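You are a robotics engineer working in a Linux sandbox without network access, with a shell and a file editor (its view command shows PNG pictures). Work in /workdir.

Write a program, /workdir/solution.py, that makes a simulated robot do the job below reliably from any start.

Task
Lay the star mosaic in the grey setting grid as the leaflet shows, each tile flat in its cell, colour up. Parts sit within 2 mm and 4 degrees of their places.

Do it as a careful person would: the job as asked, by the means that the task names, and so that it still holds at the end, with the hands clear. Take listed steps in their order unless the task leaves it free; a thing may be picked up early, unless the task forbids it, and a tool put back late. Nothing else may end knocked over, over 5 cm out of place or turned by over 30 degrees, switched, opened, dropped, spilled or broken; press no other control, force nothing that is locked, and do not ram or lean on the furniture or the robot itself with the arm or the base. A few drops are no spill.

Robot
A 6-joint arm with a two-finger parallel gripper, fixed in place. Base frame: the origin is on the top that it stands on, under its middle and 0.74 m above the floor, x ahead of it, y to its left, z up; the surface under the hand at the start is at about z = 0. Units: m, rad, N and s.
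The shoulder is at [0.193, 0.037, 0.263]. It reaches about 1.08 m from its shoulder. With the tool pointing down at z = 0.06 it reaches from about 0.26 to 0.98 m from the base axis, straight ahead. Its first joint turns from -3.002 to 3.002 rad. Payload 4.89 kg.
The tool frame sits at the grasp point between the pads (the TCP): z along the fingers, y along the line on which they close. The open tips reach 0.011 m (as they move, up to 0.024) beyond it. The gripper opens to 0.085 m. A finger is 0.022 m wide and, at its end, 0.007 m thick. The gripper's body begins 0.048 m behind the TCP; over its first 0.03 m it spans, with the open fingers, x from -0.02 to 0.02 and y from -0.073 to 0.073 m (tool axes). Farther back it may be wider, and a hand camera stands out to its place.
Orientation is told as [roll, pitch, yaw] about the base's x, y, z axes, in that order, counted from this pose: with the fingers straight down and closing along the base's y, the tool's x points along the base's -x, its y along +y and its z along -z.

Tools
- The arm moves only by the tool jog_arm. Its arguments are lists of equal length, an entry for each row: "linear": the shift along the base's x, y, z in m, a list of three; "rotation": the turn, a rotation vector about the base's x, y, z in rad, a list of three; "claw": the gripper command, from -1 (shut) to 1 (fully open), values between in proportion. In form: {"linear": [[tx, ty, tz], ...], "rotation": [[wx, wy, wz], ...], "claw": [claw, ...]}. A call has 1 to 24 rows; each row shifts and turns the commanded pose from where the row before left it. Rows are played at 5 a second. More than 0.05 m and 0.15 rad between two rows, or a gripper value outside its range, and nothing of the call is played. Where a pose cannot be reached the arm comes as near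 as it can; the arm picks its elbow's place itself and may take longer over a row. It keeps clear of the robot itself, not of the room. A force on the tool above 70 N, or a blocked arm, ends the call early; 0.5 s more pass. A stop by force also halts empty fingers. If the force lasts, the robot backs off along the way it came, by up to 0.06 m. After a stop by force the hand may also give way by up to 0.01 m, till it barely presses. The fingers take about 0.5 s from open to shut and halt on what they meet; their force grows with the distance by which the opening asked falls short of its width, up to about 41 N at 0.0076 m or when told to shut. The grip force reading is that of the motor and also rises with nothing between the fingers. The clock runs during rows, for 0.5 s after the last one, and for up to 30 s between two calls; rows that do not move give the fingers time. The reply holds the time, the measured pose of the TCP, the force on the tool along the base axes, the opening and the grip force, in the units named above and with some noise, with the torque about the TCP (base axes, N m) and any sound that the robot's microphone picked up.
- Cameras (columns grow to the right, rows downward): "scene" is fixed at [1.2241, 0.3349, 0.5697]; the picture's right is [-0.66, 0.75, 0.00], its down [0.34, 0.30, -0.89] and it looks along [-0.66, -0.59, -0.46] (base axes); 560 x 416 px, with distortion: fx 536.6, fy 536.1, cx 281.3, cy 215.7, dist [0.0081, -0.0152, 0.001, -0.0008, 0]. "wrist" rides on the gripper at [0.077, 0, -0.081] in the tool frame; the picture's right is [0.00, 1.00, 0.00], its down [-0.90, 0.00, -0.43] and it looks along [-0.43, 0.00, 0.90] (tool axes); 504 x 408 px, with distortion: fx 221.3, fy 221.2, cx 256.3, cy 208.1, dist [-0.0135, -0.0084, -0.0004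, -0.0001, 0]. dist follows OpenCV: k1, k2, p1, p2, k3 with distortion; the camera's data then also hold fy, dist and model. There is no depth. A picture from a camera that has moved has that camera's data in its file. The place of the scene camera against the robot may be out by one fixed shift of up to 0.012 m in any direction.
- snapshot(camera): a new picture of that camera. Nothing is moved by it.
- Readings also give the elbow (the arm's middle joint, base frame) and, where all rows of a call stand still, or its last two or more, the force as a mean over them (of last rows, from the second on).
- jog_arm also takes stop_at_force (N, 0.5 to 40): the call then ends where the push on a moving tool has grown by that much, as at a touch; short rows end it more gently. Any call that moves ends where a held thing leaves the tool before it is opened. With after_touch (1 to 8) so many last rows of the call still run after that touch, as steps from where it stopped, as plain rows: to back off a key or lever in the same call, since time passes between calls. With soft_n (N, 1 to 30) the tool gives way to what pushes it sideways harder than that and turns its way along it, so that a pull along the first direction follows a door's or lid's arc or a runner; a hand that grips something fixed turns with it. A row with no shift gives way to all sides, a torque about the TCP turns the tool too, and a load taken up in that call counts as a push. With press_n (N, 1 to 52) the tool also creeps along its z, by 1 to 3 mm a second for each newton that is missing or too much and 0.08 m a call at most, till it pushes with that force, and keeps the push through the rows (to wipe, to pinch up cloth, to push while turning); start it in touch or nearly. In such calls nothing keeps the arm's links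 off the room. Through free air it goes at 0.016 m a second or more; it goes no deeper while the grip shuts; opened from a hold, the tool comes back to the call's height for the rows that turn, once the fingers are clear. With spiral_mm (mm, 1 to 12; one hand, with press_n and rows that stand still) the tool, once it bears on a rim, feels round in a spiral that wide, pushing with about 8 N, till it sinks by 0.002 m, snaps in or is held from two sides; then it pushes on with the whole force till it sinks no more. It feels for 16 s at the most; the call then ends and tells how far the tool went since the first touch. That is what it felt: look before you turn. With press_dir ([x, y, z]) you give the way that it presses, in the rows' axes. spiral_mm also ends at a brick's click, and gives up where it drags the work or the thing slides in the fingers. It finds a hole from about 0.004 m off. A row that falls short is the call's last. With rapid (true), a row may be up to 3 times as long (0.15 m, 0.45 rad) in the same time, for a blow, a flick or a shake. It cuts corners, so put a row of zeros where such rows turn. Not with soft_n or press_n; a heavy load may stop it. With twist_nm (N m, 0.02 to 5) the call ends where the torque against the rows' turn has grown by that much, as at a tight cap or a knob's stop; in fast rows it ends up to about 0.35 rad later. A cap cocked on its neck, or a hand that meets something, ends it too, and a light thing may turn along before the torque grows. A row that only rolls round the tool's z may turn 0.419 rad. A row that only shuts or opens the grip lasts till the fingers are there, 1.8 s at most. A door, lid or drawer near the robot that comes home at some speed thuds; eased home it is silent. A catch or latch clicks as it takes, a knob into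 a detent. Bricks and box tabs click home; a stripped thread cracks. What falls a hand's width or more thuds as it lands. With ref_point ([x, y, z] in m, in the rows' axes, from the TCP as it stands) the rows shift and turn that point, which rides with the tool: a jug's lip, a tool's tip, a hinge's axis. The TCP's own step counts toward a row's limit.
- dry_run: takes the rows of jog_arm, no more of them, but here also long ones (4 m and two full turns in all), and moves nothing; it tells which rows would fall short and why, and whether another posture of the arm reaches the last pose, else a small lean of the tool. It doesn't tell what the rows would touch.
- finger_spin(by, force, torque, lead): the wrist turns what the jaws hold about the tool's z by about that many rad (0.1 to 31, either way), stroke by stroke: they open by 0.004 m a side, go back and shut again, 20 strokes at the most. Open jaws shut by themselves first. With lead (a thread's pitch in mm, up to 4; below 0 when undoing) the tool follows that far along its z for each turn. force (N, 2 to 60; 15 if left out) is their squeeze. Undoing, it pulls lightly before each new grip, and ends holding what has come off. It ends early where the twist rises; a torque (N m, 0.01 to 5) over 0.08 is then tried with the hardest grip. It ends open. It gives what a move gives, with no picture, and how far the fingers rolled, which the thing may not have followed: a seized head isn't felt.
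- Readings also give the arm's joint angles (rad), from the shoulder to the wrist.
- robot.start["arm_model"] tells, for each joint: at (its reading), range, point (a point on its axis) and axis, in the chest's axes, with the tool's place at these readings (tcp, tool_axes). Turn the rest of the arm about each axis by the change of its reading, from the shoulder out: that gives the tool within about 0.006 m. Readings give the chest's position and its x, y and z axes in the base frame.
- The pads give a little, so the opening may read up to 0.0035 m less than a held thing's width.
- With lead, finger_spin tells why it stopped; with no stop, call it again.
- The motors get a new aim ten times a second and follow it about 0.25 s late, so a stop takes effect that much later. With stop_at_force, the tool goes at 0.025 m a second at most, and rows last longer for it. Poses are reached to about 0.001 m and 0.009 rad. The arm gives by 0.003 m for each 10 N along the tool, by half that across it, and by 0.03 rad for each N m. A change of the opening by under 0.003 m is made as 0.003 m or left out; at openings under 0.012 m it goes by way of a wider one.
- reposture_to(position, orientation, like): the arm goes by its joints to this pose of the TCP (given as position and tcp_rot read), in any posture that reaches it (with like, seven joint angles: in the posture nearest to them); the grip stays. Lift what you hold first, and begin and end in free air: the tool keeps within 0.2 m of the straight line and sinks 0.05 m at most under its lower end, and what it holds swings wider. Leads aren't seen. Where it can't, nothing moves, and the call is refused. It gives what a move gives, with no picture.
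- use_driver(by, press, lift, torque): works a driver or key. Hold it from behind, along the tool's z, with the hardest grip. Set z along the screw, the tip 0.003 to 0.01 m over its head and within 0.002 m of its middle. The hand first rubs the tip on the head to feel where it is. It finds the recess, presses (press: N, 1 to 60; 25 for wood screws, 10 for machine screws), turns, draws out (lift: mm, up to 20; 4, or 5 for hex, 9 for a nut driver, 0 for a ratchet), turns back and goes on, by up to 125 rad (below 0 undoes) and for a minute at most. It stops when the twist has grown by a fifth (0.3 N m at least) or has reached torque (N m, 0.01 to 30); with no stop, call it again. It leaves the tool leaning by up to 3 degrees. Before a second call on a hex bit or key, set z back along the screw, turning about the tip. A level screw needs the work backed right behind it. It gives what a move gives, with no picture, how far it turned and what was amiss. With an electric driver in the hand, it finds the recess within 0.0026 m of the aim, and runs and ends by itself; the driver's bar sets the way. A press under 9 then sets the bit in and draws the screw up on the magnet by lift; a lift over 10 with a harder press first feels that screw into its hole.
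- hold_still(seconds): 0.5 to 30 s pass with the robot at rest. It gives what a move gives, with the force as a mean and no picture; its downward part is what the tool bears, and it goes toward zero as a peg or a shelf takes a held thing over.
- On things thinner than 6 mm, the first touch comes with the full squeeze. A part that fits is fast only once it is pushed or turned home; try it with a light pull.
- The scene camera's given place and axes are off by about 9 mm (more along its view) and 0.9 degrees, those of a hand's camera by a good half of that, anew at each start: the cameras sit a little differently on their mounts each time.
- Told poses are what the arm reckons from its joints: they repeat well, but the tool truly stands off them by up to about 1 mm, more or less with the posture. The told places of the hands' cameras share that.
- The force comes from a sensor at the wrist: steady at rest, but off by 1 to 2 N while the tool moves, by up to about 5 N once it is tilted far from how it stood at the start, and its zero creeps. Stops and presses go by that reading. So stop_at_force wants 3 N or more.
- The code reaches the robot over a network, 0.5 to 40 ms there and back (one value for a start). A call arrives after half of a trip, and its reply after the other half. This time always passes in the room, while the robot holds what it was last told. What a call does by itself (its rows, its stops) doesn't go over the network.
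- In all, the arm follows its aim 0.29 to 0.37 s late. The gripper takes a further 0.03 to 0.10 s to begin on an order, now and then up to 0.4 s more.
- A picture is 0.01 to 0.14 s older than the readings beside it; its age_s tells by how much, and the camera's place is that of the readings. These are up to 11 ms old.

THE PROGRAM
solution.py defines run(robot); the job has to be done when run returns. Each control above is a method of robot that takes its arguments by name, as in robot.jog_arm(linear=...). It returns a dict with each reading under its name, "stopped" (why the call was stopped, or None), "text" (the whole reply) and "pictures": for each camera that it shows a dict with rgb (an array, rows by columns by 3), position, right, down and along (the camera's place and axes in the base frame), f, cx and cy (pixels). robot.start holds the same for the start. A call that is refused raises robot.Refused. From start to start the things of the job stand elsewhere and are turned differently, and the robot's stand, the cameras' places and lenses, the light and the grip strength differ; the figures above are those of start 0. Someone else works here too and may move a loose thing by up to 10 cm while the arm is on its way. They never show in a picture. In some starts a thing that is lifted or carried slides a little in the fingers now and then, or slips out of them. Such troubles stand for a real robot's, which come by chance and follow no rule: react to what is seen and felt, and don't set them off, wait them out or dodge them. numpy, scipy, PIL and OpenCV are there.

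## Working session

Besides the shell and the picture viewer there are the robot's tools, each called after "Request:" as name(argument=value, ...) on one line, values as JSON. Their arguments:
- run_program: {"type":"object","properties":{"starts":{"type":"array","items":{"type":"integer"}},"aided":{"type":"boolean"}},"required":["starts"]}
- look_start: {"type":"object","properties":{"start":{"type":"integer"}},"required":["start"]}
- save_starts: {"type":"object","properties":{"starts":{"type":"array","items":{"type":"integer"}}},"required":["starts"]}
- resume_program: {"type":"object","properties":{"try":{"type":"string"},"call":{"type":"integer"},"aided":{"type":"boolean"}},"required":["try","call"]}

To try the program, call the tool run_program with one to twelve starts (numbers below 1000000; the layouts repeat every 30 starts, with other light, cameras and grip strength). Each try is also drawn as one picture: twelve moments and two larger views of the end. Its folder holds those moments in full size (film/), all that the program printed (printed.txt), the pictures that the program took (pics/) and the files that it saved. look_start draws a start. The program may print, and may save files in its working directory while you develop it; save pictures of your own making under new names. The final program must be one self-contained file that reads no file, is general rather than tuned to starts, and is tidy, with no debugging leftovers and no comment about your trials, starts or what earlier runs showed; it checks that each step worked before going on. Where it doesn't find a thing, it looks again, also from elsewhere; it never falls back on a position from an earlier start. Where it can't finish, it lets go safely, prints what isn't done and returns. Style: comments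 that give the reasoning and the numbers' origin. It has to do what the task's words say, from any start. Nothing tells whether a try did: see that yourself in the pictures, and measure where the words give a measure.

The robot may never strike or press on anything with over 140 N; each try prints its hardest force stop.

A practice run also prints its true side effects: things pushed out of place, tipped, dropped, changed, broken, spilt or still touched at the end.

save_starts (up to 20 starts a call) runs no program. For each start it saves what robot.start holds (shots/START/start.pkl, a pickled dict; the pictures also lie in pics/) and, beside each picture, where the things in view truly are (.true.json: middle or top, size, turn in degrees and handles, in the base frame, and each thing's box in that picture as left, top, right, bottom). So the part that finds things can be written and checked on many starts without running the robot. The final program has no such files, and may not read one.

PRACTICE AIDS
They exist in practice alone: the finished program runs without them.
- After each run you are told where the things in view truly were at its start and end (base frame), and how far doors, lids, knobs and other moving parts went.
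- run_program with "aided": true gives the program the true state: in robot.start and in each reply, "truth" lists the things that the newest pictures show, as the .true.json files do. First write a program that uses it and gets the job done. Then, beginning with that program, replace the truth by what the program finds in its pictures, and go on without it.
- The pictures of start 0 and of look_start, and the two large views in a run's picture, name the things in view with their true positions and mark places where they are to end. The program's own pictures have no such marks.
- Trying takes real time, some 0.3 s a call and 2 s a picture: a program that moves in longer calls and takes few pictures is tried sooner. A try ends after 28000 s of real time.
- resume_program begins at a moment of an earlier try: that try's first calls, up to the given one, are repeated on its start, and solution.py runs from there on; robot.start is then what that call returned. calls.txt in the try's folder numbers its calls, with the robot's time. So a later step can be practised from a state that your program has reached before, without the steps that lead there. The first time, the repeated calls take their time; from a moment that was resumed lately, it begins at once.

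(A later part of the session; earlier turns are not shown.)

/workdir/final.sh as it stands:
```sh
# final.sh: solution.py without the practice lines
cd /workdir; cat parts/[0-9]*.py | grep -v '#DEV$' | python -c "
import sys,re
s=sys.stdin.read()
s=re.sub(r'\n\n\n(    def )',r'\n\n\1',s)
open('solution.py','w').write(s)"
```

```bash
cd /workdir; sh final.sh; cp -r parts parts_034; cp solution.py solution_034.py; python /tmp/unused.py | grep -v shadows; awk 'length>100 {print FNR": "length}' solution.py; grep -c 'dbg\|#DEV\|open(' solution.py; python -c "import solution"; head -18 solution.py; grep -n -A44 'def change_posture' solution.py; ls runs | sed 's/.*start//' | sort -n | uniq | awk '$1>238' | tr '\n' ' '
```

```text
unused top ['run']
unused attrs set()
0
"""Lay the star mosaic: 20 tiles into the setting grid, in the leaflet's order.

The tiles stand 3 mm apart, so no finger fits between two of them. Each tile is therefore
pinched by its sides, measured in the hand against the grid in one picture, lowered till the
finger tips meet its neighbours or it meets the floor, let go, and felt to lie flat. A tile
that lies badly, or has slipped from the fingers, is first slid, turned or laid down where it
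can be taken so. All measuring is done with the wrist camera, whose mount is first calibrated
on the grid. Units: m, rad, N.
"""
import contextlib
import itertools

import cv2
import numpy as np
from scipy.optimize import least_squares
from scipy.spatial import ConvexHull, QhullError
from scipy.spatial.transform import Rotation

1213:    def change_posture(self, posture):
1214-        """Fold the wrist over at the nearest place that has room for it. The robot picks its
1215-        own way, up to 0.2 m from that place, and the wrist stands out by 0.15 m more."""
1216-        outline = self.outline(self.opening)
1217-
1218-        def cost(point):
1219-            lack = max(0, 0.35 - clearance(point[None], self.fences[LEAFLET_FENCE:]))
1220-            return abs(self.bearing(point) - self.joints[0]) + 100 * lack
1221-
1222-        for point in sorted(self.folding_places, key=cost):
1223-            poses = [Pose(turn_z(self.bearing(point) - side * np.pi / 2) @ TOOL_DOWN, point)
1224-                     for side in (self.posture, posture)]
1225-            first, last = (self.clear_joints(pose, side, outline)
1226-                           for pose, side in zip(poses, (self.posture, posture)))
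1227-            if first is None or last is None:
1228-                continue
1229-            swing = [self.kinematics.pose_at(joints) for joints in np.linspace(first, last, 13)]
1230-            if (min(clearance(pose(outline), self.fences) for pose in swing) < 0.03
1231-                    or not self.travel(poses[0], self.posture)):
1232-                continue
1233-            with contextlib.suppress(self.robot.Refused):
1234-                if self.go_by_joints(poses[1], last):
1235-                    return self.posture == posture
1236-                # Something is in the way here, so the arm goes back and keeps off this place.
1237-                self.folding_places = [other for other in self.folding_places
1238-                                       if np.linalg.norm(other - point) > 0.15]
1239-                self.go_by_joints(poses[0], first)
1240-                raise Trouble("the arm was stopped while folding its wrist")
1241-        return False
1242-
1243-    def go_by_joints(self, pose, joints):
1244-        """Returns whether the arm got there."""
1245-        angles = Rotation.from_matrix(pose.R @ TOOL_DOWN).as_euler("xyz")
1246-        self.note(self.robot.reposture_to(position=pose.p.tolist(), orientation=angles.tolist(),
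1247-                                          like=self.kinematics.as_read(joints)))
1248-        self.aim, self.landings = self.pose, 1
1249-        return not self.reading["stopped"]
1250-
1251-
1252-# ---------------------------------------------------------------- grasps
1253-# The pads first hold 2.5 mm behind the finger tips, so 4 mm is the least for a pinch. A
1254-# deeper one lets a tile slide a little without being lost, but with the tips resting on its
1255-# neighbours it is then let go as far over its seat.
1256-PINCH, LEAST_PINCH = 0.010, 0.004
1257-HAND_FLOOR = BOARD_THICK + 0.005    # all of the hand but its fingers stays above this
241 242 244 245 246 247 248 249 250 251 252 253 255 256 257 259 260 264 266 267 269 
```

Request:
run_program(starts=[270,258,261,262,263,265,268,272,279,282,243,254])

```text
start 270: the program ran to its end; ended at 1064 s after 710 calls; force stops 0; side effects: none; picture: runs/034_start270/film.png
truly, at the start (base frame, m): mosaic setting grid middle [0.484, -0.338, 0.014], turned -179.0 degrees; diamond tile middle [0.686, -0.26, 0.017], turned 58.0 degrees; diamond tile middle [0.758, -0.48, 0.017], turned 177.0 degrees; diamond tile middle [0.822, -0.375, 0.017], turned -179.0 degrees; diamond tile middle [0.903, -0.395, 0.017], turned -90.0 degrees; diamond tile middle [0.694, -0.48, 0.017], turned -178.0 degrees; diamond tile middle [0.758, -0.375, 0.017], turned 177.0 degrees; diamond tile middle [0.839, -0.463, 0.017], turned 86.0 degrees; diamond tile middle [0.94, -0.332, 0.014], turned 91.0 degrees; triangle tile middle [0.788, -0.206, 0.008], turned 92.0 degrees; triangle tile middle [0.763, -0.274, 0.017], turned 177.0 degrees; triangle tile middle [0.694, -0.337, 0.017], turned 80.0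 degrees; triangle tile middle [0.878, -0.208, 0.011], turned -3.0 degrees; square tile middle [0.103, -0.283, 0.017], turned 50.0 degrees; square tile middle [0.177, -0.275, 0.017], turned 177.0 degrees; square tile middle [0.243, -0.275, 0.017], turned -179.0 degrees
truly, at the end (base frame, m): mosaic setting grid middle [0.502, -0.26, 0.014], turned -170.0 degrees; diamond tile middle [0.524, -0.296, 0.032], turned 32.0 degrees; diamond tile middle [0.466, -0.282, 0.032], turned 123.0 degrees; diamond tile middle [0.479, -0.224, 0.032], turned -147.0 degrees; diamond tile middle [0.538, -0.237, 0.032], turned -58.0 degrees; diamond tile middle [0.492, -0.301, 0.032], turned 168.0 degrees; diamond tile middle [0.511, -0.218, 0.032], turned 168.0 degrees; diamond tile middle [0.46, -0.251, 0.032], turned 78.0 degrees; diamond tile middle [0.543, -0.268, 0.032], turned 78.0 degrees; triangle tile middle [0.491, -0.198, 0.032], turned 100.0 degrees; triangle tile middle [0.44, -0.271, 0.032], turned -170.0 degrees; triangle tile middle [0.513, -0.321, 0.032], turned -80.0 degrees; triangle tile middle [0.564, -0.249, 0.032], turned 10.0 degrees; square tile middle [0.437, -0.215, 0.032], turned 10.0 degrees; square tile middle [0.457, -0.324, 0.032], turned -170.0 degrees; square tile middle [0.566, -0.304, 0.032], turned -170.0 degrees
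Trying again, as the fingers did not close on the sides of the yellow diamond
Trying again, as the arm did not get through (stopped in row 19: the held thing left the tool)
Trying again, as the arm did not get through (stopped in row 6: the held thing left the tool)
Trying again, as the arm did not get through (stopped in row 5: the held thing left the tool)
The mosaic is laid.

start 258: the program ran to its end; ended at 858 s after 600 calls; force stops 0; side effects: none; picture: runs/034_start258/film.png
truly, at the start (base frame, m): mosaic setting grid middle [0.504, -0.25, 0.014], turned -98.0 degrees; diamond tile middle [0.688, -0.28, 0.017], turned 17.0 degrees; diamond tile middle [0.758, -0.43, 0.017], turned 177.0 degrees; diamond tile middle [0.822, -0.325, 0.017], turned -179.0 degrees; diamond tile middle [0.918, -0.436, 0.017], turned -6.0 degrees; diamond tile middle [0.705, -0.39, 0.017], turned 170.0 degrees; diamond tile middle [0.758, -0.325, 0.017], turned 177.0 degrees; diamond tile middle [0.822, -0.43, 0.017], turned -179.0 degrees; diamond tile middle [0.912, -0.336, 0.017], turned 130.0 degrees; triangle tile middle [0.71, -0.158, 0.008], turned 107.0 degrees; triangle tile middle [0.816, -0.23, 0.017], turned -125.0 degrees; triangle tile middle [0.867, -0.157, 0.008], turned -100.0 degrees; triangle tile middle [0.896, -0.246, 0.017], turned -173.0 degrees; square tile middle [0.172, -0.228, 0.017], turned -95.0 degrees; square tile middle [0.064, -0.285, 0.014], turned 7.0 degrees; square tile middle [0.243, -0.225, 0.017], turned -179.0 degrees
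truly, at the end (base frame, m): mosaic setting grid middle [0.504, -0.25, 0.014], turned -98.0 degrees; diamond tile middle [0.514, -0.291, 0.032], turned 14.0 degrees; diamond tile middle [0.494, -0.209, 0.032], turned -166.0 degrees; diamond tile middle [0.463, -0.26, 0.032], turned 104.0 degrees; diamond tile middle [0.545, -0.24, 0.032], turned 104.0 degrees; diamond tile middle [0.482, -0.287, 0.032], turned 149.0 degrees; diamond tile middle [0.468, -0.229, 0.032], turned 59.0 degrees; diamond tile middle [0.541, -0.272, 0.032], turned -121.0 degrees; diamond tile middle [0.526, -0.214, 0.032], turned 149.0 degrees; triangle tile middle [0.513, -0.188, 0.032], turned 82.0 degrees; triangle tile middle [0.442, -0.241, 0.032], turned 171.0 degrees; triangle tile middle [0.494, -0.312, 0.032], turned -98.0 degrees; triangle tile middle [0.566, -0.259, 0.032], turned -8.0 degrees; square tile middle [0.551, -0.313, 0.032], turned -98.0 degrees; square tile middle [0.457, -0.187, 0.032], turned 82.0 degrees; square tile middle [0.567, -0.204, 0.032], turned -98.0 degrees
Trying again, as the arm did not get through (stopped in row 5: the held thing left the tool)
Trying again, as the arm did not get through (stopped in row 9: the held thing left the tool)
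The mosaic is laid.

start 261: the program ran to its end; ended at 932 s after 627 calls; force stops 0; side effects: none; picture: runs/034_start261/film.png
truly, at the start (base frame, m): mosaic setting grid middle [0.506, -0.377, 0.014], turned 176.0 degrees; diamond tile middle [0.712, -0.373, 0.017], turned -179.0 degrees; diamond tile middle [0.716, -0.492, 0.017], turned -121.0 degrees; diamond tile middle [0.916, -0.29, 0.017], turned 116.0 degrees; diamond tile middle [0.886, -0.48, 0.017], turned 179.0 degrees; diamond tile middle [0.763, -0.257, 0.017], turned -172.0 degrees; diamond tile middle [0.758, -0.375, 0.017], turned 177.0 degrees; diamond tile middle [0.822, -0.298, 0.017], turned 170.0 degrees; diamond tile middle [0.685, -0.234, 0.017], turned 164.0 degrees; triangle tile middle [0.931, -0.537, 0.012], turned -172.0 degrees; triangle tile middle [0.937, -0.213, 0.008], turned -42.0 degrees; triangle tile middle [0.945, -0.427, 0.008], turned 174.0 degrees; triangle tile middle [0.857, -0.2, 0.008], turned -4.0 degrees; square tile middle [0.088, -0.284, 0.017], turned 102.0 degrees; square tile middle [0.17, -0.297, 0.017], turned 93.0 degrees; square tile middle [0.278, -0.195, 0.008], turned -60.0 degrees
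truly, at the end (base frame, m): mosaic setting grid middle [0.506, -0.377, 0.014], turned 176.0 degrees; diamond tile middle [0.493, -0.337, 0.032], turned -162.0 degrees; diamond tile middle [0.547, -0.364, 0.032], turned -72.0 degrees; diamond tile middle [0.519, -0.418, 0.032], turned 18.0 degrees; diamond tile middle [0.466, -0.391, 0.032], turned 108.0 degrees; diamond tile middle [0.544, -0.397, 0.032], turned -117.0 degrees; diamond tile middle [0.468, -0.357, 0.032], turned -117.0 degrees; diamond tile middle [0.486, -0.415, 0.032], turned 153.0 degrees; diamond tile middle [0.525, -0.339, 0.032], turned 152.0 degrees; triangle tile middle [0.511, -0.315, 0.032], turned 85.0 degrees; triangle tile middle [0.501, -0.44, 0.032], turned -95.0 degrees; triangle tile middle [0.443, -0.371, 0.032], turned 176.0 degrees; triangle tile middle [0.569, -0.383, 0.032], turned -4.0 degrees; square tile middle [0.454, -0.318, 0.032], turned 85.0 degrees; square tile middle [0.557, -0.437, 0.032], turned 175.0 degrees; square tile middle [0.565, -0.327, 0.032], turned -95.0 degrees
Trying again, as the arm did not get through (stopped in row 5: the held thing left the tool)
Trying again, as the arm did not get through (stopped in row 7: the held thing left the tool)
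Trying again, as the arm did not get through (stopped in row 6: the held thing left the tool)
The mosaic is laid.

start 262: the program ran to its end; ended at 929 s after 633 calls; force stops 0; side effects: none; picture: runs/034_start262/film.png
truly, at the start (base frame, m): mosaic setting grid middle [0.499, 0.062, 0.014], turned 139.0 degrees; diamond tile middle [0.34, 0.19, 0.017], turned -43.0 degrees; diamond tile middle [0.369, 0.31, 0.017], turned -48.0 degrees; diamond tile middle [0.194, 0.262, 0.017], turned -140.0 degrees; diamond tile middle [0.301, 0.421, 0.017], turned 152.0 degrees; diamond tile middle [0.414, 0.264, 0.017], turned -43.0 degrees; diamond tile middle [0.183, 0.169, 0.017], turned -54.0 degrees; diamond tile middle [0.324, 0.355, 0.017], turned -44.0 degrees; diamond tile middle [0.194, 0.398, 0.014], turned 14.0 degrees; triangle tile middle [0.136, 0.221, 0.017], turned -125.0 degrees; triangle tile middle [0.051, 0.243, 0.008], turned 30.0 degrees; triangle tile middle [0.209, 0.078, 0.008], turned 70.0 degrees; triangle tile middle [0.141, 0.332, 0.015], turned 80.0 degrees; square tile middle [0.71, -0.239, 0.017], turned -66.0 degrees; square tile middle [0.64, -0.26, 0.017], turned -50.0 degrees; square tile middle [0.578, -0.169, 0.017], turned 29.0 degrees
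truly, at the end (base frame, m): mosaic setting grid middle [0.499, 0.062, 0.014], turned 139.0 degrees; diamond tile middle [0.513, 0.103, 0.032], turned -19.0 degrees; diamond tile middle [0.458, 0.076, 0.032], turned -108.0 degrees; diamond tile middle [0.486, 0.022, 0.032], turned 162.0 degrees; diamond tile middle [0.54, 0.049, 0.032], turned 72.0 degrees; diamond tile middle [0.518, 0.025, 0.032], turned 26.0 degrees; diamond tile middle [0.48, 0.101, 0.032], turned 27.0 degrees; diamond tile middle [0.537, 0.081, 0.032], turned -64.0 degrees; diamond tile middle [0.461, 0.043, 0.032], turned -64.0 degrees; triangle tile middle [0.458, 0.015, 0.032], turned -131.0 degrees; triangle tile middle [0.547, 0.022, 0.032], turned -41.0 degrees; triangle tile middle [0.452, 0.103, 0.032], turned 140.0 degrees; triangle tile middle [0.54, 0.109, 0.032], turned 49.0 degrees; square tile middle [0.578, 0.068, 0.032], turned 49.0 degrees; square tile middle [0.505, -0.016, 0.032], turned -40.0 degrees; square tile middle [0.421, 0.056, 0.032], turned 49.0 degrees
Trying again, as the arm did not get through (stopped in row 5: the held thing left the tool)
Trying again, as the arm did not get through (stopped in row 5: the held thing left the tool)
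Trying again, as the arm did not get through (stopped in row 7: the held thing left the tool)
Trying again, as the arm did not get through (stopped in row 6: the held thing left the tool)
The mosaic is laid.

start 263: the program ran to its end; ended at 937 s after 617 calls; force stops 0; side effects: none; picture: runs/034_start263/film.png
truly, at the start (base frame, m): mosaic setting grid middle [0.5, -0.315, 0.014], turned -176.0 degrees; diamond tile middle [0.694, -0.375, 0.017], turned -178.0 degrees; diamond tile middle [0.758, -0.48, 0.017], turned 177.0 degrees; diamond tile middle [0.908, -0.465, 0.017], turned -12.0 degrees; diamond tile middle [0.759, -0.211, 0.008], turned 98.0 degrees; diamond tile middle [0.694, -0.48, 0.017], turned -178.0 degrees; diamond tile middle [0.758, -0.375, 0.017], turned 177.0 degrees; diamond tile middle [0.823, -0.513, 0.017], turned -165.0 degrees; diamond tile middle [0.886, -0.375, 0.017], turned 179.0 degrees; triangle tile middle [0.694, -0.295, 0.017], turned -22.0 degrees; triangle tile middle [0.771, -0.284, 0.017], turned 28.0 degrees; triangle tile middle [0.827, -0.274, 0.017], turned -179.0 degrees; triangle tile middle [0.921, -0.277, 0.017], turned -27.0 degrees; square tile middle [0.082, -0.381, 0.017], turned 76.0 degrees; square tile middle [0.177, -0.275, 0.017], turned 177.0 degrees; square tile middle [0.252, -0.208, 0.013], turned 168.0 degrees
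truly, at the end (base frame, m): mosaic setting grid middle [0.5, -0.315, 0.014], turned -176.0 degrees; diamond tile middle [0.481, -0.276, 0.032], turned -154.0 degrees; diamond tile middle [0.519, -0.353, 0.032], turned -154.0 degrees; diamond tile middle [0.462, -0.333, 0.032], turned -64.0 degrees; diamond tile middle [0.538, -0.296, 0.032], turned 116.0 degrees; diamond tile middle [0.46, -0.301, 0.032], turned -109.0 degrees; diamond tile middle [0.541, -0.328, 0.032], turned -109.0 degrees; diamond tile middle [0.486, -0.355, 0.032], turned 162.0 degrees; diamond tile middle [0.513, -0.275, 0.032], turned 161.0 degrees; triangle tile middle [0.504, -0.377, 0.032], turned -86.0 degrees; triangle tile middle [0.563, -0.311, 0.032], turned 4.0 degrees; triangle tile middle [0.437, -0.319, 0.032], turned -176.0 degrees; triangle tile middle [0.495, -0.252, 0.032], turned 94.0 degrees; square tile middle [0.559, -0.366, 0.032], turned 94.0 degrees; square tile middle [0.448, -0.374, 0.032], turned -177.0 degrees; square tile middle [0.551, -0.255, 0.032], turned -176.0 degrees
Trying again, as a finger met something beside the blue diamond
Trying again, as the arm did not get through (stopped in row 6: the held thing left the tool)
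The mosaic is laid.

start 265: the program ran to its end; ended at 597 s after 391 calls; force stops 0; side effects: none; picture: runs/034_start265/film.png
truly, at the start (base frame, m): mosaic setting grid middle [0.511, -0.324, 0.014], turned -179.0 degrees; diamond tile middle [0.93, -0.501, 0.016], turned 132.0 degrees; diamond tile middle [0.758, -0.48, 0.017], turned 177.0 degrees; diamond tile middle [0.822, -0.375, 0.017], turned -179.0 degrees; diamond tile middle [0.944, -0.381, 0.008], turned -173.0 degrees; diamond tile middle [0.829, -0.28, 0.017], turned 175.0 degrees; diamond tile middle [0.726, -0.36, 0.017], turned -153.0 degrees; diamond tile middle [0.826, -0.512, 0.017], turned 90.0 degrees; diamond tile middle [0.936, -0.212, 0.013], turned 129.0 degrees; triangle tile middle [0.685, -0.444, 0.017], turned 56.0 degrees; triangle tile middle [0.763, -0.274, 0.017], turned 177.0 degrees; triangle tile middle [0.792, -0.199, 0.008], turned -136.0 degrees; triangle tile middle [0.92, -0.297, 0.017], turned 86.0 degrees; square tile middle [0.165, -0.3, 0.017], turned -98.0 degrees; square tile middle [0.058, -0.341, 0.013], turned 98.0 degrees; square tile middle [0.243, -0.275, 0.017], turned -179.0 degrees
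truly, at the end (base frame, m): mosaic setting grid middle [0.511, -0.324, 0.014], turned -179.0 degrees; diamond tile middle [1.001, -0.566, 0.008], turned 154.0 degrees; diamond tile middle [0.529, -0.363, 0.032], turned -156.0 degrees; diamond tile middle [0.494, -0.286, 0.032], turned -156.0 degrees; diamond tile middle [0.473, -0.342, 0.032], turned 114.0 degrees; diamond tile middle [0.829, -0.28, 0.017], turned 175.0 degrees; diamond tile middle [0.726, -0.36, 0.017], turned -153.0 degrees; diamond tile middle [0.826, -0.512, 0.017], turned 90.0 degrees; diamond tile middle [0.936, -0.212, 0.013], turned 129.0 degrees; triangle tile middle [0.685, -0.444, 0.017], turned 56.0 degrees; triangle tile middle [0.763, -0.274, 0.017], turned 177.0 degrees; triangle tile middle [0.792, -0.199, 0.008], turned -136.0 degrees; triangle tile middle [0.92, -0.297, 0.017], turned 86.0 degrees; square tile middle [0.165, -0.3, 0.017], turned -98.0 degrees; square tile middle [0.058, -0.341, 0.013], turned 98.0 degrees; square tile middle [0.243, -0.275, 0.017], turned -179.0 degrees
Trying again, as the fingers did not close on the sides of the blue diamond
Trying again, as a blue diamond cannot be reached
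Trying again, as a blue diamond cannot be reached
Trying again, as a blue diamond cannot be reached
Trying again, as a blue diamond cannot be reached
Trying again, as a blue diamond cannot be reached
Trying again, as a blue diamond cannot be reached
Trying again, as a blue diamond cannot be reached
Trying again, as a blue diamond cannot be reached
Trying again, as a blue diamond cannot be reached
Trying again, as a blue diamond cannot be reached
Trying again, as a blue diamond cannot be reached
Trying again, as a blue diamond cannot be reached
Trying again, as a blue diamond cannot be reached
Trying again, as a blue diamond cannot be reached
Trying again, as a blue diamond cannot be reached
Trying again, as a blue diamond cannot be reached
Trying again, as a blue diamond cannot be reached
Trying again, as a blue diamond cannot be reached
Trying again, as a blue diamond cannot be reached
Trying again, as a blue diamond cannot be reached
Trying again, as a blue diamond cannot be reached
Trying again, as a blue diamond cannot be reached
Trying again, as a blue diamond cannot be reached
Trying again, as a blue diamond cannot be reached
Trying again, as a blue diamond cannot be reached
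Trying again, as a blue diamond cannot be reached
Trying again, as a blue diamond cannot be reached
Trying again, as a blue diamond cannot be reached
Trying again, as a blue diamond cannot be reached
Stopped, as trying again does not help. Not done: 1 x blue diamond, 4 x yellow diamond, 4 x white triangle, 4 x red square, 4 x green bar

start 268: the program ran to its end; ended at 1274 s after 815 calls; force stops 0; side effects: none; picture: runs/034_start268/film.png
truly, at the start (base frame, m): mosaic setting grid middle [0.538, 0.014, 0.014], turned -138.0 degrees; diamond tile middle [0.677, 0.154, 0.017], turned -133.0 degrees; diamond tile middle [0.796, 0.124, 0.017], turned -138.0 degrees; diamond tile middle [0.748, 0.443, 0.008], turned 37.0 degrees; diamond tile middle [0.939, 0.245, 0.014], turned 159.0 degrees; diamond tile middle [0.751, 0.079, 0.017], turned -133.0 degrees; diamond tile middle [0.722, 0.199, 0.017], turned -138.0 degrees; diamond tile middle [0.842, 0.17, 0.017], turned -134.0 degrees; diamond tile middle [0.874, 0.294, 0.014], turned -136.0 degrees; triangle tile middle [0.601, 0.241, 0.017], turned 78.0 degrees; triangle tile middle [0.769, 0.288, 0.017], turned 114.0 degrees; triangle tile middle [0.699, 0.319, 0.017], turned -134.0 degrees; triangle tile middle [0.745, 0.364, 0.017], turned -136.0 degrees; square tile middle [0.176, -0.237, 0.013], turned 99.0 degrees; square tile middle [0.276, -0.022, 0.013], turned 161.0 degrees; square tile middle [0.263, -0.141, 0.017], turned 87.0 degrees
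truly, at the end (base frame, m): mosaic setting grid middle [0.538, 0.014, 0.014], turned -138.0 degrees; diamond tile middle [0.5, 0.033, 0.032], turned -115.0 degrees; diamond tile middle [0.577, -0.004, 0.032], turned 64.0 degrees; diamond tile middle [0.52, -0.024, 0.032], turned -26.0 degrees; diamond tile middle [0.557, 0.053, 0.032], turned 155.0 degrees; diamond tile middle [0.553, -0.025, 0.032], turned -160.0 degrees; diamond tile middle [0.524, 0.055, 0.032], turned -161.0 degrees; diamond tile middle [0.579, 0.029, 0.032], turned -71.0 degrees; diamond tile middle [0.499, 0.001, 0.032], turned 109.0 degrees; triangle tile middle [0.585, 0.056, 0.032], turned 43.0 degrees; triangle tile middle [0.497, 0.061, 0.032], turned 132.0 degrees; triangle tile middle [0.491, -0.027, 0.032], turned -137.0 degrees; triangle tile middle [0.581, -0.032, 0.032], turned -48.0 degrees; square tile middle [0.617, 0.01, 0.032], turned 42.0 degrees; square tile middle [0.46, 0.018, 0.032], turned 132.0 degrees; square tile middle [0.534, -0.064, 0.032], turned 132.0 degrees
Trying again, as the arm did not get through (stopped in row 6: the held thing left the tool)
Trying again, as the arm did not get through (stopped in row 6: the held thing left the tool)
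Trying again, as a finger met something beside the blue diamond
Trying again, as the arm did not get through (stopped in row 6: the held thing left the tool)
Trying again, as a finger met something beside the blue diamond
Trying again, as a finger met something beside the blue diamond
Trying again, as a finger met something beside the blue diamond
Trying again, as a finger met something beside the blue diamond
The mosaic is laid.

start 272: the program ran to its end; ended at 1029 s after 624 calls; force stops 0; side effects: none; picture: runs/034_start272/film.png
truly, at the start (base frame, m): mosaic setting grid middle [0.373, 0.089, 0.014], turned -48.0 degrees; diamond tile middle [0.269, 0.261, 0.017], turned -43.0 degrees; diamond tile middle [0.298, 0.38, 0.017], turned -48.0 degrees; diamond tile middle [0.179, 0.351, 0.017], turned -44.0 degrees; diamond tile middle [0.247, 0.517, 0.015], turned -64.0 degrees; diamond tile middle [0.11, 0.419, 0.017], turned -15.0 degrees; diamond tile middle [0.224, 0.306, 0.017], turned -48.0 degrees; diamond tile middle [0.253, 0.426, 0.017], turned -44.0 degrees; diamond tile middle [0.169, 0.477, 0.017], turned -160.0 degrees; triangle tile middle [0.151, 0.137, 0.008], turned 39.0 degrees; triangle tile middle [0.114, 0.283, 0.017], turned 152.0 degrees; triangle tile middle [0.068, 0.214, 0.008], turned 53.0 degrees; triangle tile middle [0.034, 0.354, 0.017], turned -154.0 degrees; square tile middle [0.612, -0.223, 0.017], turned -43.0 degrees; square tile middle [0.564, -0.176, 0.017], turned -48.0 degrees; square tile middle [0.517, -0.128, 0.017], turned -44.0 degrees
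truly, at the end (base frame, m): mosaic setting grid middle [0.373, 0.089, 0.014], turned -48.0 degrees; diamond tile middle [0.334, 0.108, 0.032], turned 64.0 degrees; diamond tile middle [0.355, 0.05, 0.032], turned -26.0 degrees; diamond tile middle [0.392, 0.128, 0.032], turned -26.0 degrees; diamond tile middle [0.411, 0.071, 0.032], turned -115.0 degrees; diamond tile middle [0.333, 0.075, 0.032], turned -71.0 degrees; diamond tile middle [0.387, 0.049, 0.032], turned -161.0 degrees; diamond tile middle [0.414, 0.103, 0.032], turned -71.0 degrees; diamond tile middle [0.359, 0.129, 0.032], turned -160.0 degrees; triangle tile middle [0.42, 0.13, 0.032], turned 42.0 degrees; triangle tile middle [0.331, 0.136, 0.032], turned 132.0 degrees; triangle tile middle [0.415, 0.042, 0.032], turned -48.0 degrees; triangle tile middle [0.326, 0.047, 0.032], turned -138.0 degrees; square tile middle [0.452, 0.084, 0.032], turned -48.0 degrees; square tile middle [0.295, 0.094, 0.032], turned -48.0 degrees; square tile middle [0.378, 0.167, 0.032], turned -48.0 degrees
Trying again, as the arm did not get through (stopped in row 5: the held thing left the tool)
Trying again, as nothing is to be felt where a face should be
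Trying again, as the arm did not get through (stopped in row 6: the held thing left the tool)
Stopped, as the grid is not to be seen. Not done: 1 x green bar

start 279: the program ran to its end; ended at 962 s after 586 calls; force stops 0; side effects: none; picture: runs/034_start279/film.png
truly, at the start (base frame, m): mosaic setting grid middle [0.358, 0.081, 0.014], turned -46.0 degrees; diamond tile middle [0.269, 0.261, 0.017], turned -43.0 degrees; diamond tile middle [0.32, 0.401, 0.017], turned 133.0 degrees; diamond tile middle [0.179, 0.351, 0.017], turned -44.0 degrees; diamond tile middle [0.214, 0.516, 0.017], turned 72.0 degrees; diamond tile middle [0.344, 0.335, 0.017], turned -43.0 degrees; diamond tile middle [0.224, 0.306, 0.017], turned -48.0 degrees; diamond tile middle [0.253, 0.426, 0.017], turned -44.0 degrees; diamond tile middle [0.135, 0.418, 0.017], turned -93.0 degrees; triangle tile middle [0.118, 0.192, 0.014], turned -52.0 degrees; triangle tile middle [0.093, 0.254, 0.017], turned 105.0 degrees; triangle tile middle [-0.001, 0.295, 0.008], turned -124.0 degrees; triangle tile middle [0.031, 0.368, 0.012], turned 121.0 degrees; square tile middle [0.62, -0.118, 0.017], turned 98.0 degrees; square tile middle [0.6, -0.195, 0.017], turned 123.0 degrees; square tile middle [0.425, -0.135, 0.013], turned -179.0 degrees
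truly, at the end (base frame, m): mosaic setting grid middle [0.358, 0.081, 0.014], turned -46.0 degrees; diamond tile middle [0.32, 0.098, 0.032], turned -114.0 degrees; diamond tile middle [0.341, 0.043, 0.032], turned 156.0 degrees; diamond tile middle [0.398, 0.064, 0.032], turned -114.0 degrees; diamond tile middle [0.375, 0.12, 0.032], turned -24.0 degrees; diamond tile middle [0.318, 0.066, 0.032], turned -69.0 degrees; diamond tile middle [0.373, 0.041, 0.032], turned -159.0 degrees; diamond tile middle [0.398, 0.096, 0.032], turned -69.0 degrees; diamond tile middle [0.343, 0.12, 0.032], turned -158.0 degrees; triangle tile middle [0.313, 0.037, 0.032], turned -136.0 degrees; triangle tile middle [0.405, 0.124, 0.032], turned 44.0 degrees; triangle tile middle [0.315, 0.128, 0.032], turned 134.0 degrees; triangle tile middle [0.401, 0.036, 0.032], turned -46.0 degrees; square tile middle [0.437, 0.079, 0.032], turned 134.0 degrees; square tile middle [0.28, 0.083, 0.032], turned 134.0 degrees; square tile middle [0.36, 0.16, 0.032], turned -136.0 degrees
Trying again, as the arm did not get through (stopped in row 7: the held thing left the tool)
Trying again, as the arm did not get through (stopped in row 5: the held thing left the tool)
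Trying again, as nothing is to be felt where a face should be
Trying again, as the arm did not get through (stopped in row 10: the held thing left the tool)
Trying again, as the arm did not get through (stopped in row 7: the held thing left the tool)
Trying again, as the arm did not get through (stopped in row 5: the held thing left the tool)
Trying again, as the arm did not get through (stopped in row 4: the held thing left the tool)
Stopped, as the grid is not to be seen. Not done: 3 x green bar

start 282: the program ran to its end; ended at 991 s after 605 calls; force stops 0; side effects: none; picture: runs/034_start282/film.png
truly, at the start (base frame, m): mosaic setting grid middle [0.385, 0.083, 0.014], turned -48.0 degrees; diamond tile middle [0.167, 0.242, 0.017], turned 139.0 degrees; diamond tile middle [0.298, 0.38, 0.017], turned -48.0 degrees; diamond tile middle [0.179, 0.374, 0.017], turned 131.0 degrees; diamond tile middle [0.218, 0.496, 0.017], turned 138.0 degrees; diamond tile middle [0.36, 0.346, 0.017], turned 41.0 degrees; diamond tile middle [0.224, 0.306, 0.017], turned -48.0 degrees; diamond tile middle [0.253, 0.426, 0.017], turned -44.0 degrees; diamond tile middle [0.105, 0.447, 0.014], turned 12.0 degrees; triangle tile middle [0.294, 0.278, 0.017], turned 126.0 degrees; triangle tile middle [0.104, 0.283, 0.017], turned -44.0 degrees; triangle tile middle [0.049, 0.388, 0.008], turned 151.0 degrees; square tile middle [0.577, -0.164, 0.017], turned 85.0 degrees; square tile middle [0.694, -0.2, 0.015], turned 138.0 degrees; square tile middle [0.517, -0.128, 0.017], turned -44.0 degrees; square tile middle [0.447, -0.154, 0.013], turned 101.0 degrees
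truly, at the end (base frame, m): mosaic setting grid middle [0.385, 0.083, 0.014], turned -48.0 degrees; diamond tile middle [0.368, 0.045, 0.032], turned 155.0 degrees; diamond tile middle [0.347, 0.102, 0.032], turned -115.0 degrees; diamond tile middle [0.424, 0.066, 0.032], turned 65.0 degrees; diamond tile middle [0.404, 0.123, 0.032], turned 155.0 degrees; diamond tile middle [0.345, 0.069, 0.032], turned -70.0 degrees; diamond tile middle [0.425, 0.098, 0.032], turned -70.0 degrees; diamond tile middle [0.371, 0.123, 0.032], turned 19.0 degrees; diamond tile middle [0.4, 0.044, 0.032], turned 20.0 degrees; triangle tile middle [0.343, 0.13, 0.032], turned 133.0 degrees; triangle tile middle [0.427, 0.037, 0.032], turned -48.0 degrees; triangle tile middle [0.339, 0.041, 0.032], turned -138.0 degrees; triangle tile middle [0.432, 0.126, 0.032], turned 42.0 degrees; square tile middle [0.389, 0.161, 0.032], turned 132.0 degrees; square tile middle [0.307, 0.087, 0.032], turned 132.0 degrees; square tile middle [0.382, 0.005, 0.032], turned -48.0 degrees
The mosaic is laid.

start 243: the program ran to its end; ended at 988 s after 641 calls; force stops 1, the hardest at 70 N; side effects: none; picture: runs/034_start243/film.png
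truly, at the start (base frame, m): mosaic setting grid middle [0.411, -0.444, 0.014], turned 96.0 degrees; diamond tile middle [0.275, -0.644, 0.017], turned 92.0 degrees; diamond tile middle [0.17, -0.708, 0.017], turned 87.0 degrees; diamond tile middle [0.275, -0.772, 0.017], turned 91.0 degrees; diamond tile middle [0.132, -0.845, 0.017], turned 43.0 degrees; diamond tile middle [0.187, -0.638, 0.017], turned -158.0 degrees; diamond tile middle [0.275, -0.708, 0.017], turned 87.0 degrees; diamond tile middle [0.17, -0.772, 0.017], turned 91.0 degrees; diamond tile middle [0.328, -0.891, 0.014], turned 156.0 degrees; triangle tile middle [0.376, -0.649, 0.017], turned 92.0 degrees; triangle tile middle [0.38, -0.777, 0.017], turned 62.0 degrees; triangle tile middle [0.396, -0.87, 0.017], turned 180.0 degrees; triangle tile middle [0.249, -0.885, 0.013], turned 94.0 degrees; square tile middle [0.345, -0.029, 0.017], turned -164.0 degrees; square tile middle [0.375, -0.127, 0.017], turned 87.0 degrees; square tile middle [0.375, -0.193, 0.017], turned 91.0 degrees
truly, at the end (base frame, m): mosaic setting grid middle [0.411, -0.444, 0.014], turned 96.0 degrees; diamond tile middle [0.448, -0.424, 0.032], turned 118.0 degrees; diamond tile middle [0.373, -0.464, 0.032], turned 118.0 degrees; diamond tile middle [0.391, -0.407, 0.032], turned 28.0 degrees; diamond tile middle [0.432, -0.482, 0.032], turned 28.0 degrees; diamond tile middle [0.451, -0.456, 0.032], turned -106.0 degrees; diamond tile middle [0.423, -0.404, 0.032], turned 163.0 degrees; diamond tile middle [0.371, -0.432, 0.032], turned 73.0 degrees; diamond tile middle [0.399, -0.484, 0.032], turned 163.0 degrees; triangle tile middle [0.404, -0.382, 0.032], turned 96.0 degrees; triangle tile middle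 [0.474, -0.439, 0.032], turned 6.0 degrees; triangle tile middle [0.349, -0.45, 0.032], turned -174.0 degrees; triangle tile middle [0.417, -0.506, 0.032], turned -85.0 degrees; square tile middle [0.361, -0.505, 0.032], turned -175.0 degrees; square tile middle [0.472, -0.493, 0.032], turned 96.0 degrees; square tile middle [0.46, -0.383, 0.032], turned 96.0 degrees
Trying again, as the red square does not lie flat in its cell
Trying again, as the red square does not lie flat in its cell
Trying again, as the arm did not get through (short of its aim)
The mosaic is laid.

start 254: the program ran to its end; ended at 968 s after 627 calls; force stops 0; side effects: none; picture: runs/034_start254/film.png
truly, at the start (base frame, m): mosaic setting grid middle [0.508, -0.255, 0.014], turned 3.0 degrees; diamond tile middle [0.771, -0.424, 0.017], turned -1.0 degrees; diamond tile middle [0.76, -0.534, 0.016], turned 20.0 degrees; diamond tile middle [0.935, -0.367, 0.015], turned 82.0 degrees; diamond tile middle [0.7, -0.222, 0.015], turned -161.0 degrees; diamond tile middle [0.694, -0.48, 0.017], turned -178.0 degrees; diamond tile middle [0.801, -0.202, 0.008], turned 83.0 degrees; diamond tile middle [0.693, -0.395, 0.017], turned 51.0 degrees; diamond tile middle [0.942, -0.448, 0.013], turned 42.0 degrees; triangle tile middle [0.948, -0.294, 0.008], turned 167.0 degrees; triangle tile middle [0.703, -0.306, 0.017], turned 42.0 degrees; triangle tile middle [0.848, -0.345, 0.017], turned 8.0 degrees; triangle tile middle [0.94, -0.207, 0.008], turned 155.0 degrees; square tile middle [0.11, -0.275, 0.017], turned -178.0 degrees; square tile middle [0.188, -0.412, 0.017], turned 63.0 degrees; square tile middle [0.302, -0.284, 0.017], turned 117.0 degrees
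truly, at the end (base frame, m): mosaic setting grid middle [0.508, -0.255, 0.014], turned 3.0 degrees; diamond tile middle [0.49, -0.216, 0.032], turned 25.0 degrees; diamond tile middle [0.47, -0.273, 0.032], turned 115.0 degrees; diamond tile middle [0.547, -0.237, 0.032], turned 115.0 degrees; diamond tile middle [0.527, -0.294, 0.032], turned -155.0 degrees; diamond tile middle [0.494, -0.294, 0.032], turned 160.0 degrees; diamond tile middle [0.467, -0.24, 0.032], turned 70.0 degrees; diamond tile middle [0.548, -0.27, 0.032], turned 70.0 degrees; diamond tile middle [0.523, -0.215, 0.032], turned -20.0 degrees; triangle tile middle [0.445, -0.258, 0.032], turned -177.0 degrees; triangle tile middle [0.57, -0.252, 0.032], turned 3.0 degrees; triangle tile middle [0.511, -0.317, 0.032], turned -87.0 degrees; triangle tile middle [0.504, -0.192, 0.032], turned 93.0 degrees; square tile middle [0.456, -0.313, 0.032], turned -178.0 degrees; square tile middle [0.45, -0.202, 0.032], turned 92.0 degrees; square tile middle [0.561, -0.197, 0.032], turned -177.0 degrees
Trying again, as a finger met something beside the green bar
The mosaic is laid.
```

```bash
cd /workdir; ls; ls runs | tail -15; wc -l parts/*.py; for s in 265 272 279 243; do echo "== $s"; cat runs/034_start$s/printed.txt | uniq -c | tail -30; done
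```

```text
build.sh
cal
dev_record.py
ed.py
exp1.py
exp10.py
exp11.py
exp2.py
exp3.py
exp4.py
exp5.py
exp6.py
exp7.py
exp8.py
exp9.py
explore_lib.py
final.sh
gfit.py
gfit2.py
gfit3.py
grab.py
hook.py
k.py
lib.py
mkres.py
mkset.py
mont.py
nb.py
parts
parts_017
parts_018
parts_019
parts_020
parts_021
parts_021b
parts_022
parts_023
parts_024
parts_029
parts_029b
parts_031
parts_033
parts_034
pics
replay.py
res151.py
res154.py
runs
shots
sm.py
sm2.py
solution.py
solution_034.py
start0
t_board.py
t_body.py
t_cal.py
t_cal2.py
t_calls.py
t_cover.py
t_crop.py
t_dry.py
t_edge.py
t_end.py
t_fit.py
t_g.py
t_ghost.py
t_grasp.py
t_hue.py
t_land.py
t_land2.py
t_leaf.py
t_ms.py
t_nb.py
t_new.py
t_new2.py
t_new3.py
t_pics.py
t_press.py
t_rep.py
t_rep2.py
t_roll.py
t_room.py
t_short.py
t_slab.py
t_slips.py
t_snaps.py
t_survey.py
t_tile.py
t_white.py
t_white2.py
t_why.py
t_x.py
t_z.py
t_zoom.py
truth.py
tset.py
v
033_start267
033_start269
033_start3
034_start243
034_start254
034_start258
034_start261
034_start262
034_start263
034_start265
034_start268
034_start270
034_start272
034_start279
034_start282
   257 parts/10_geometry.py
    78 parts/20_kinematics.py
   152 parts/30_view.py
   178 parts/40_grid.py
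   334 parts/45_tiles.py
   254 parts/50_arm.py
   199 parts/60_grasps.py
   422 parts/70_scene.py
   615 parts/80_job.py
  2489 total
== 265
      1 Trying again, as the fingers did not close on the sides of the blue diamond
     29 Trying again, as a blue diamond cannot be reached
      1 Stopped, as trying again does not help. Not done: 1 x blue diamond, 4 x yellow diamond, 4 x white triangle, 4 x red square, 4 x green bar
== 272
      1 Trying again, as the arm did not get through (stopped in row 5: the held thing left the tool)
      1 Trying again, as nothing is to be felt where a face should be
      1 Trying again, as the arm did not get through (stopped in row 6: the held thing left the tool)
      1 Stopped, as the grid is not to be seen. Not done: 1 x green bar
== 279
      1 Trying again, as the arm did not get through (stopped in row 7: the held thing left the tool)
      1 Trying again, as the arm did not get through (stopped in row 5: the held thing left the tool)
      1 Trying again, as nothing is to be felt where a face should be
      1 Trying again, as the arm did not get through (stopped in row 10: the held thing left the tool)
      1 Trying again, as the arm did not get through (stopped in row 7: the held thing left the tool)
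      1 Trying again, as the arm did not get through (stopped in row 5: the held thing left the tool)
      1 Trying again, as the arm did not get through (stopped in row 4: the held thing left the tool)
      1 Stopped, as the grid is not to be seen. Not done: 3 x green bar
== 243
      2 Trying again, as the red square does not lie flat in its cell
      1 Trying again, as the arm did not get through (short of its aim)
      1 The mosaic is laid.
```

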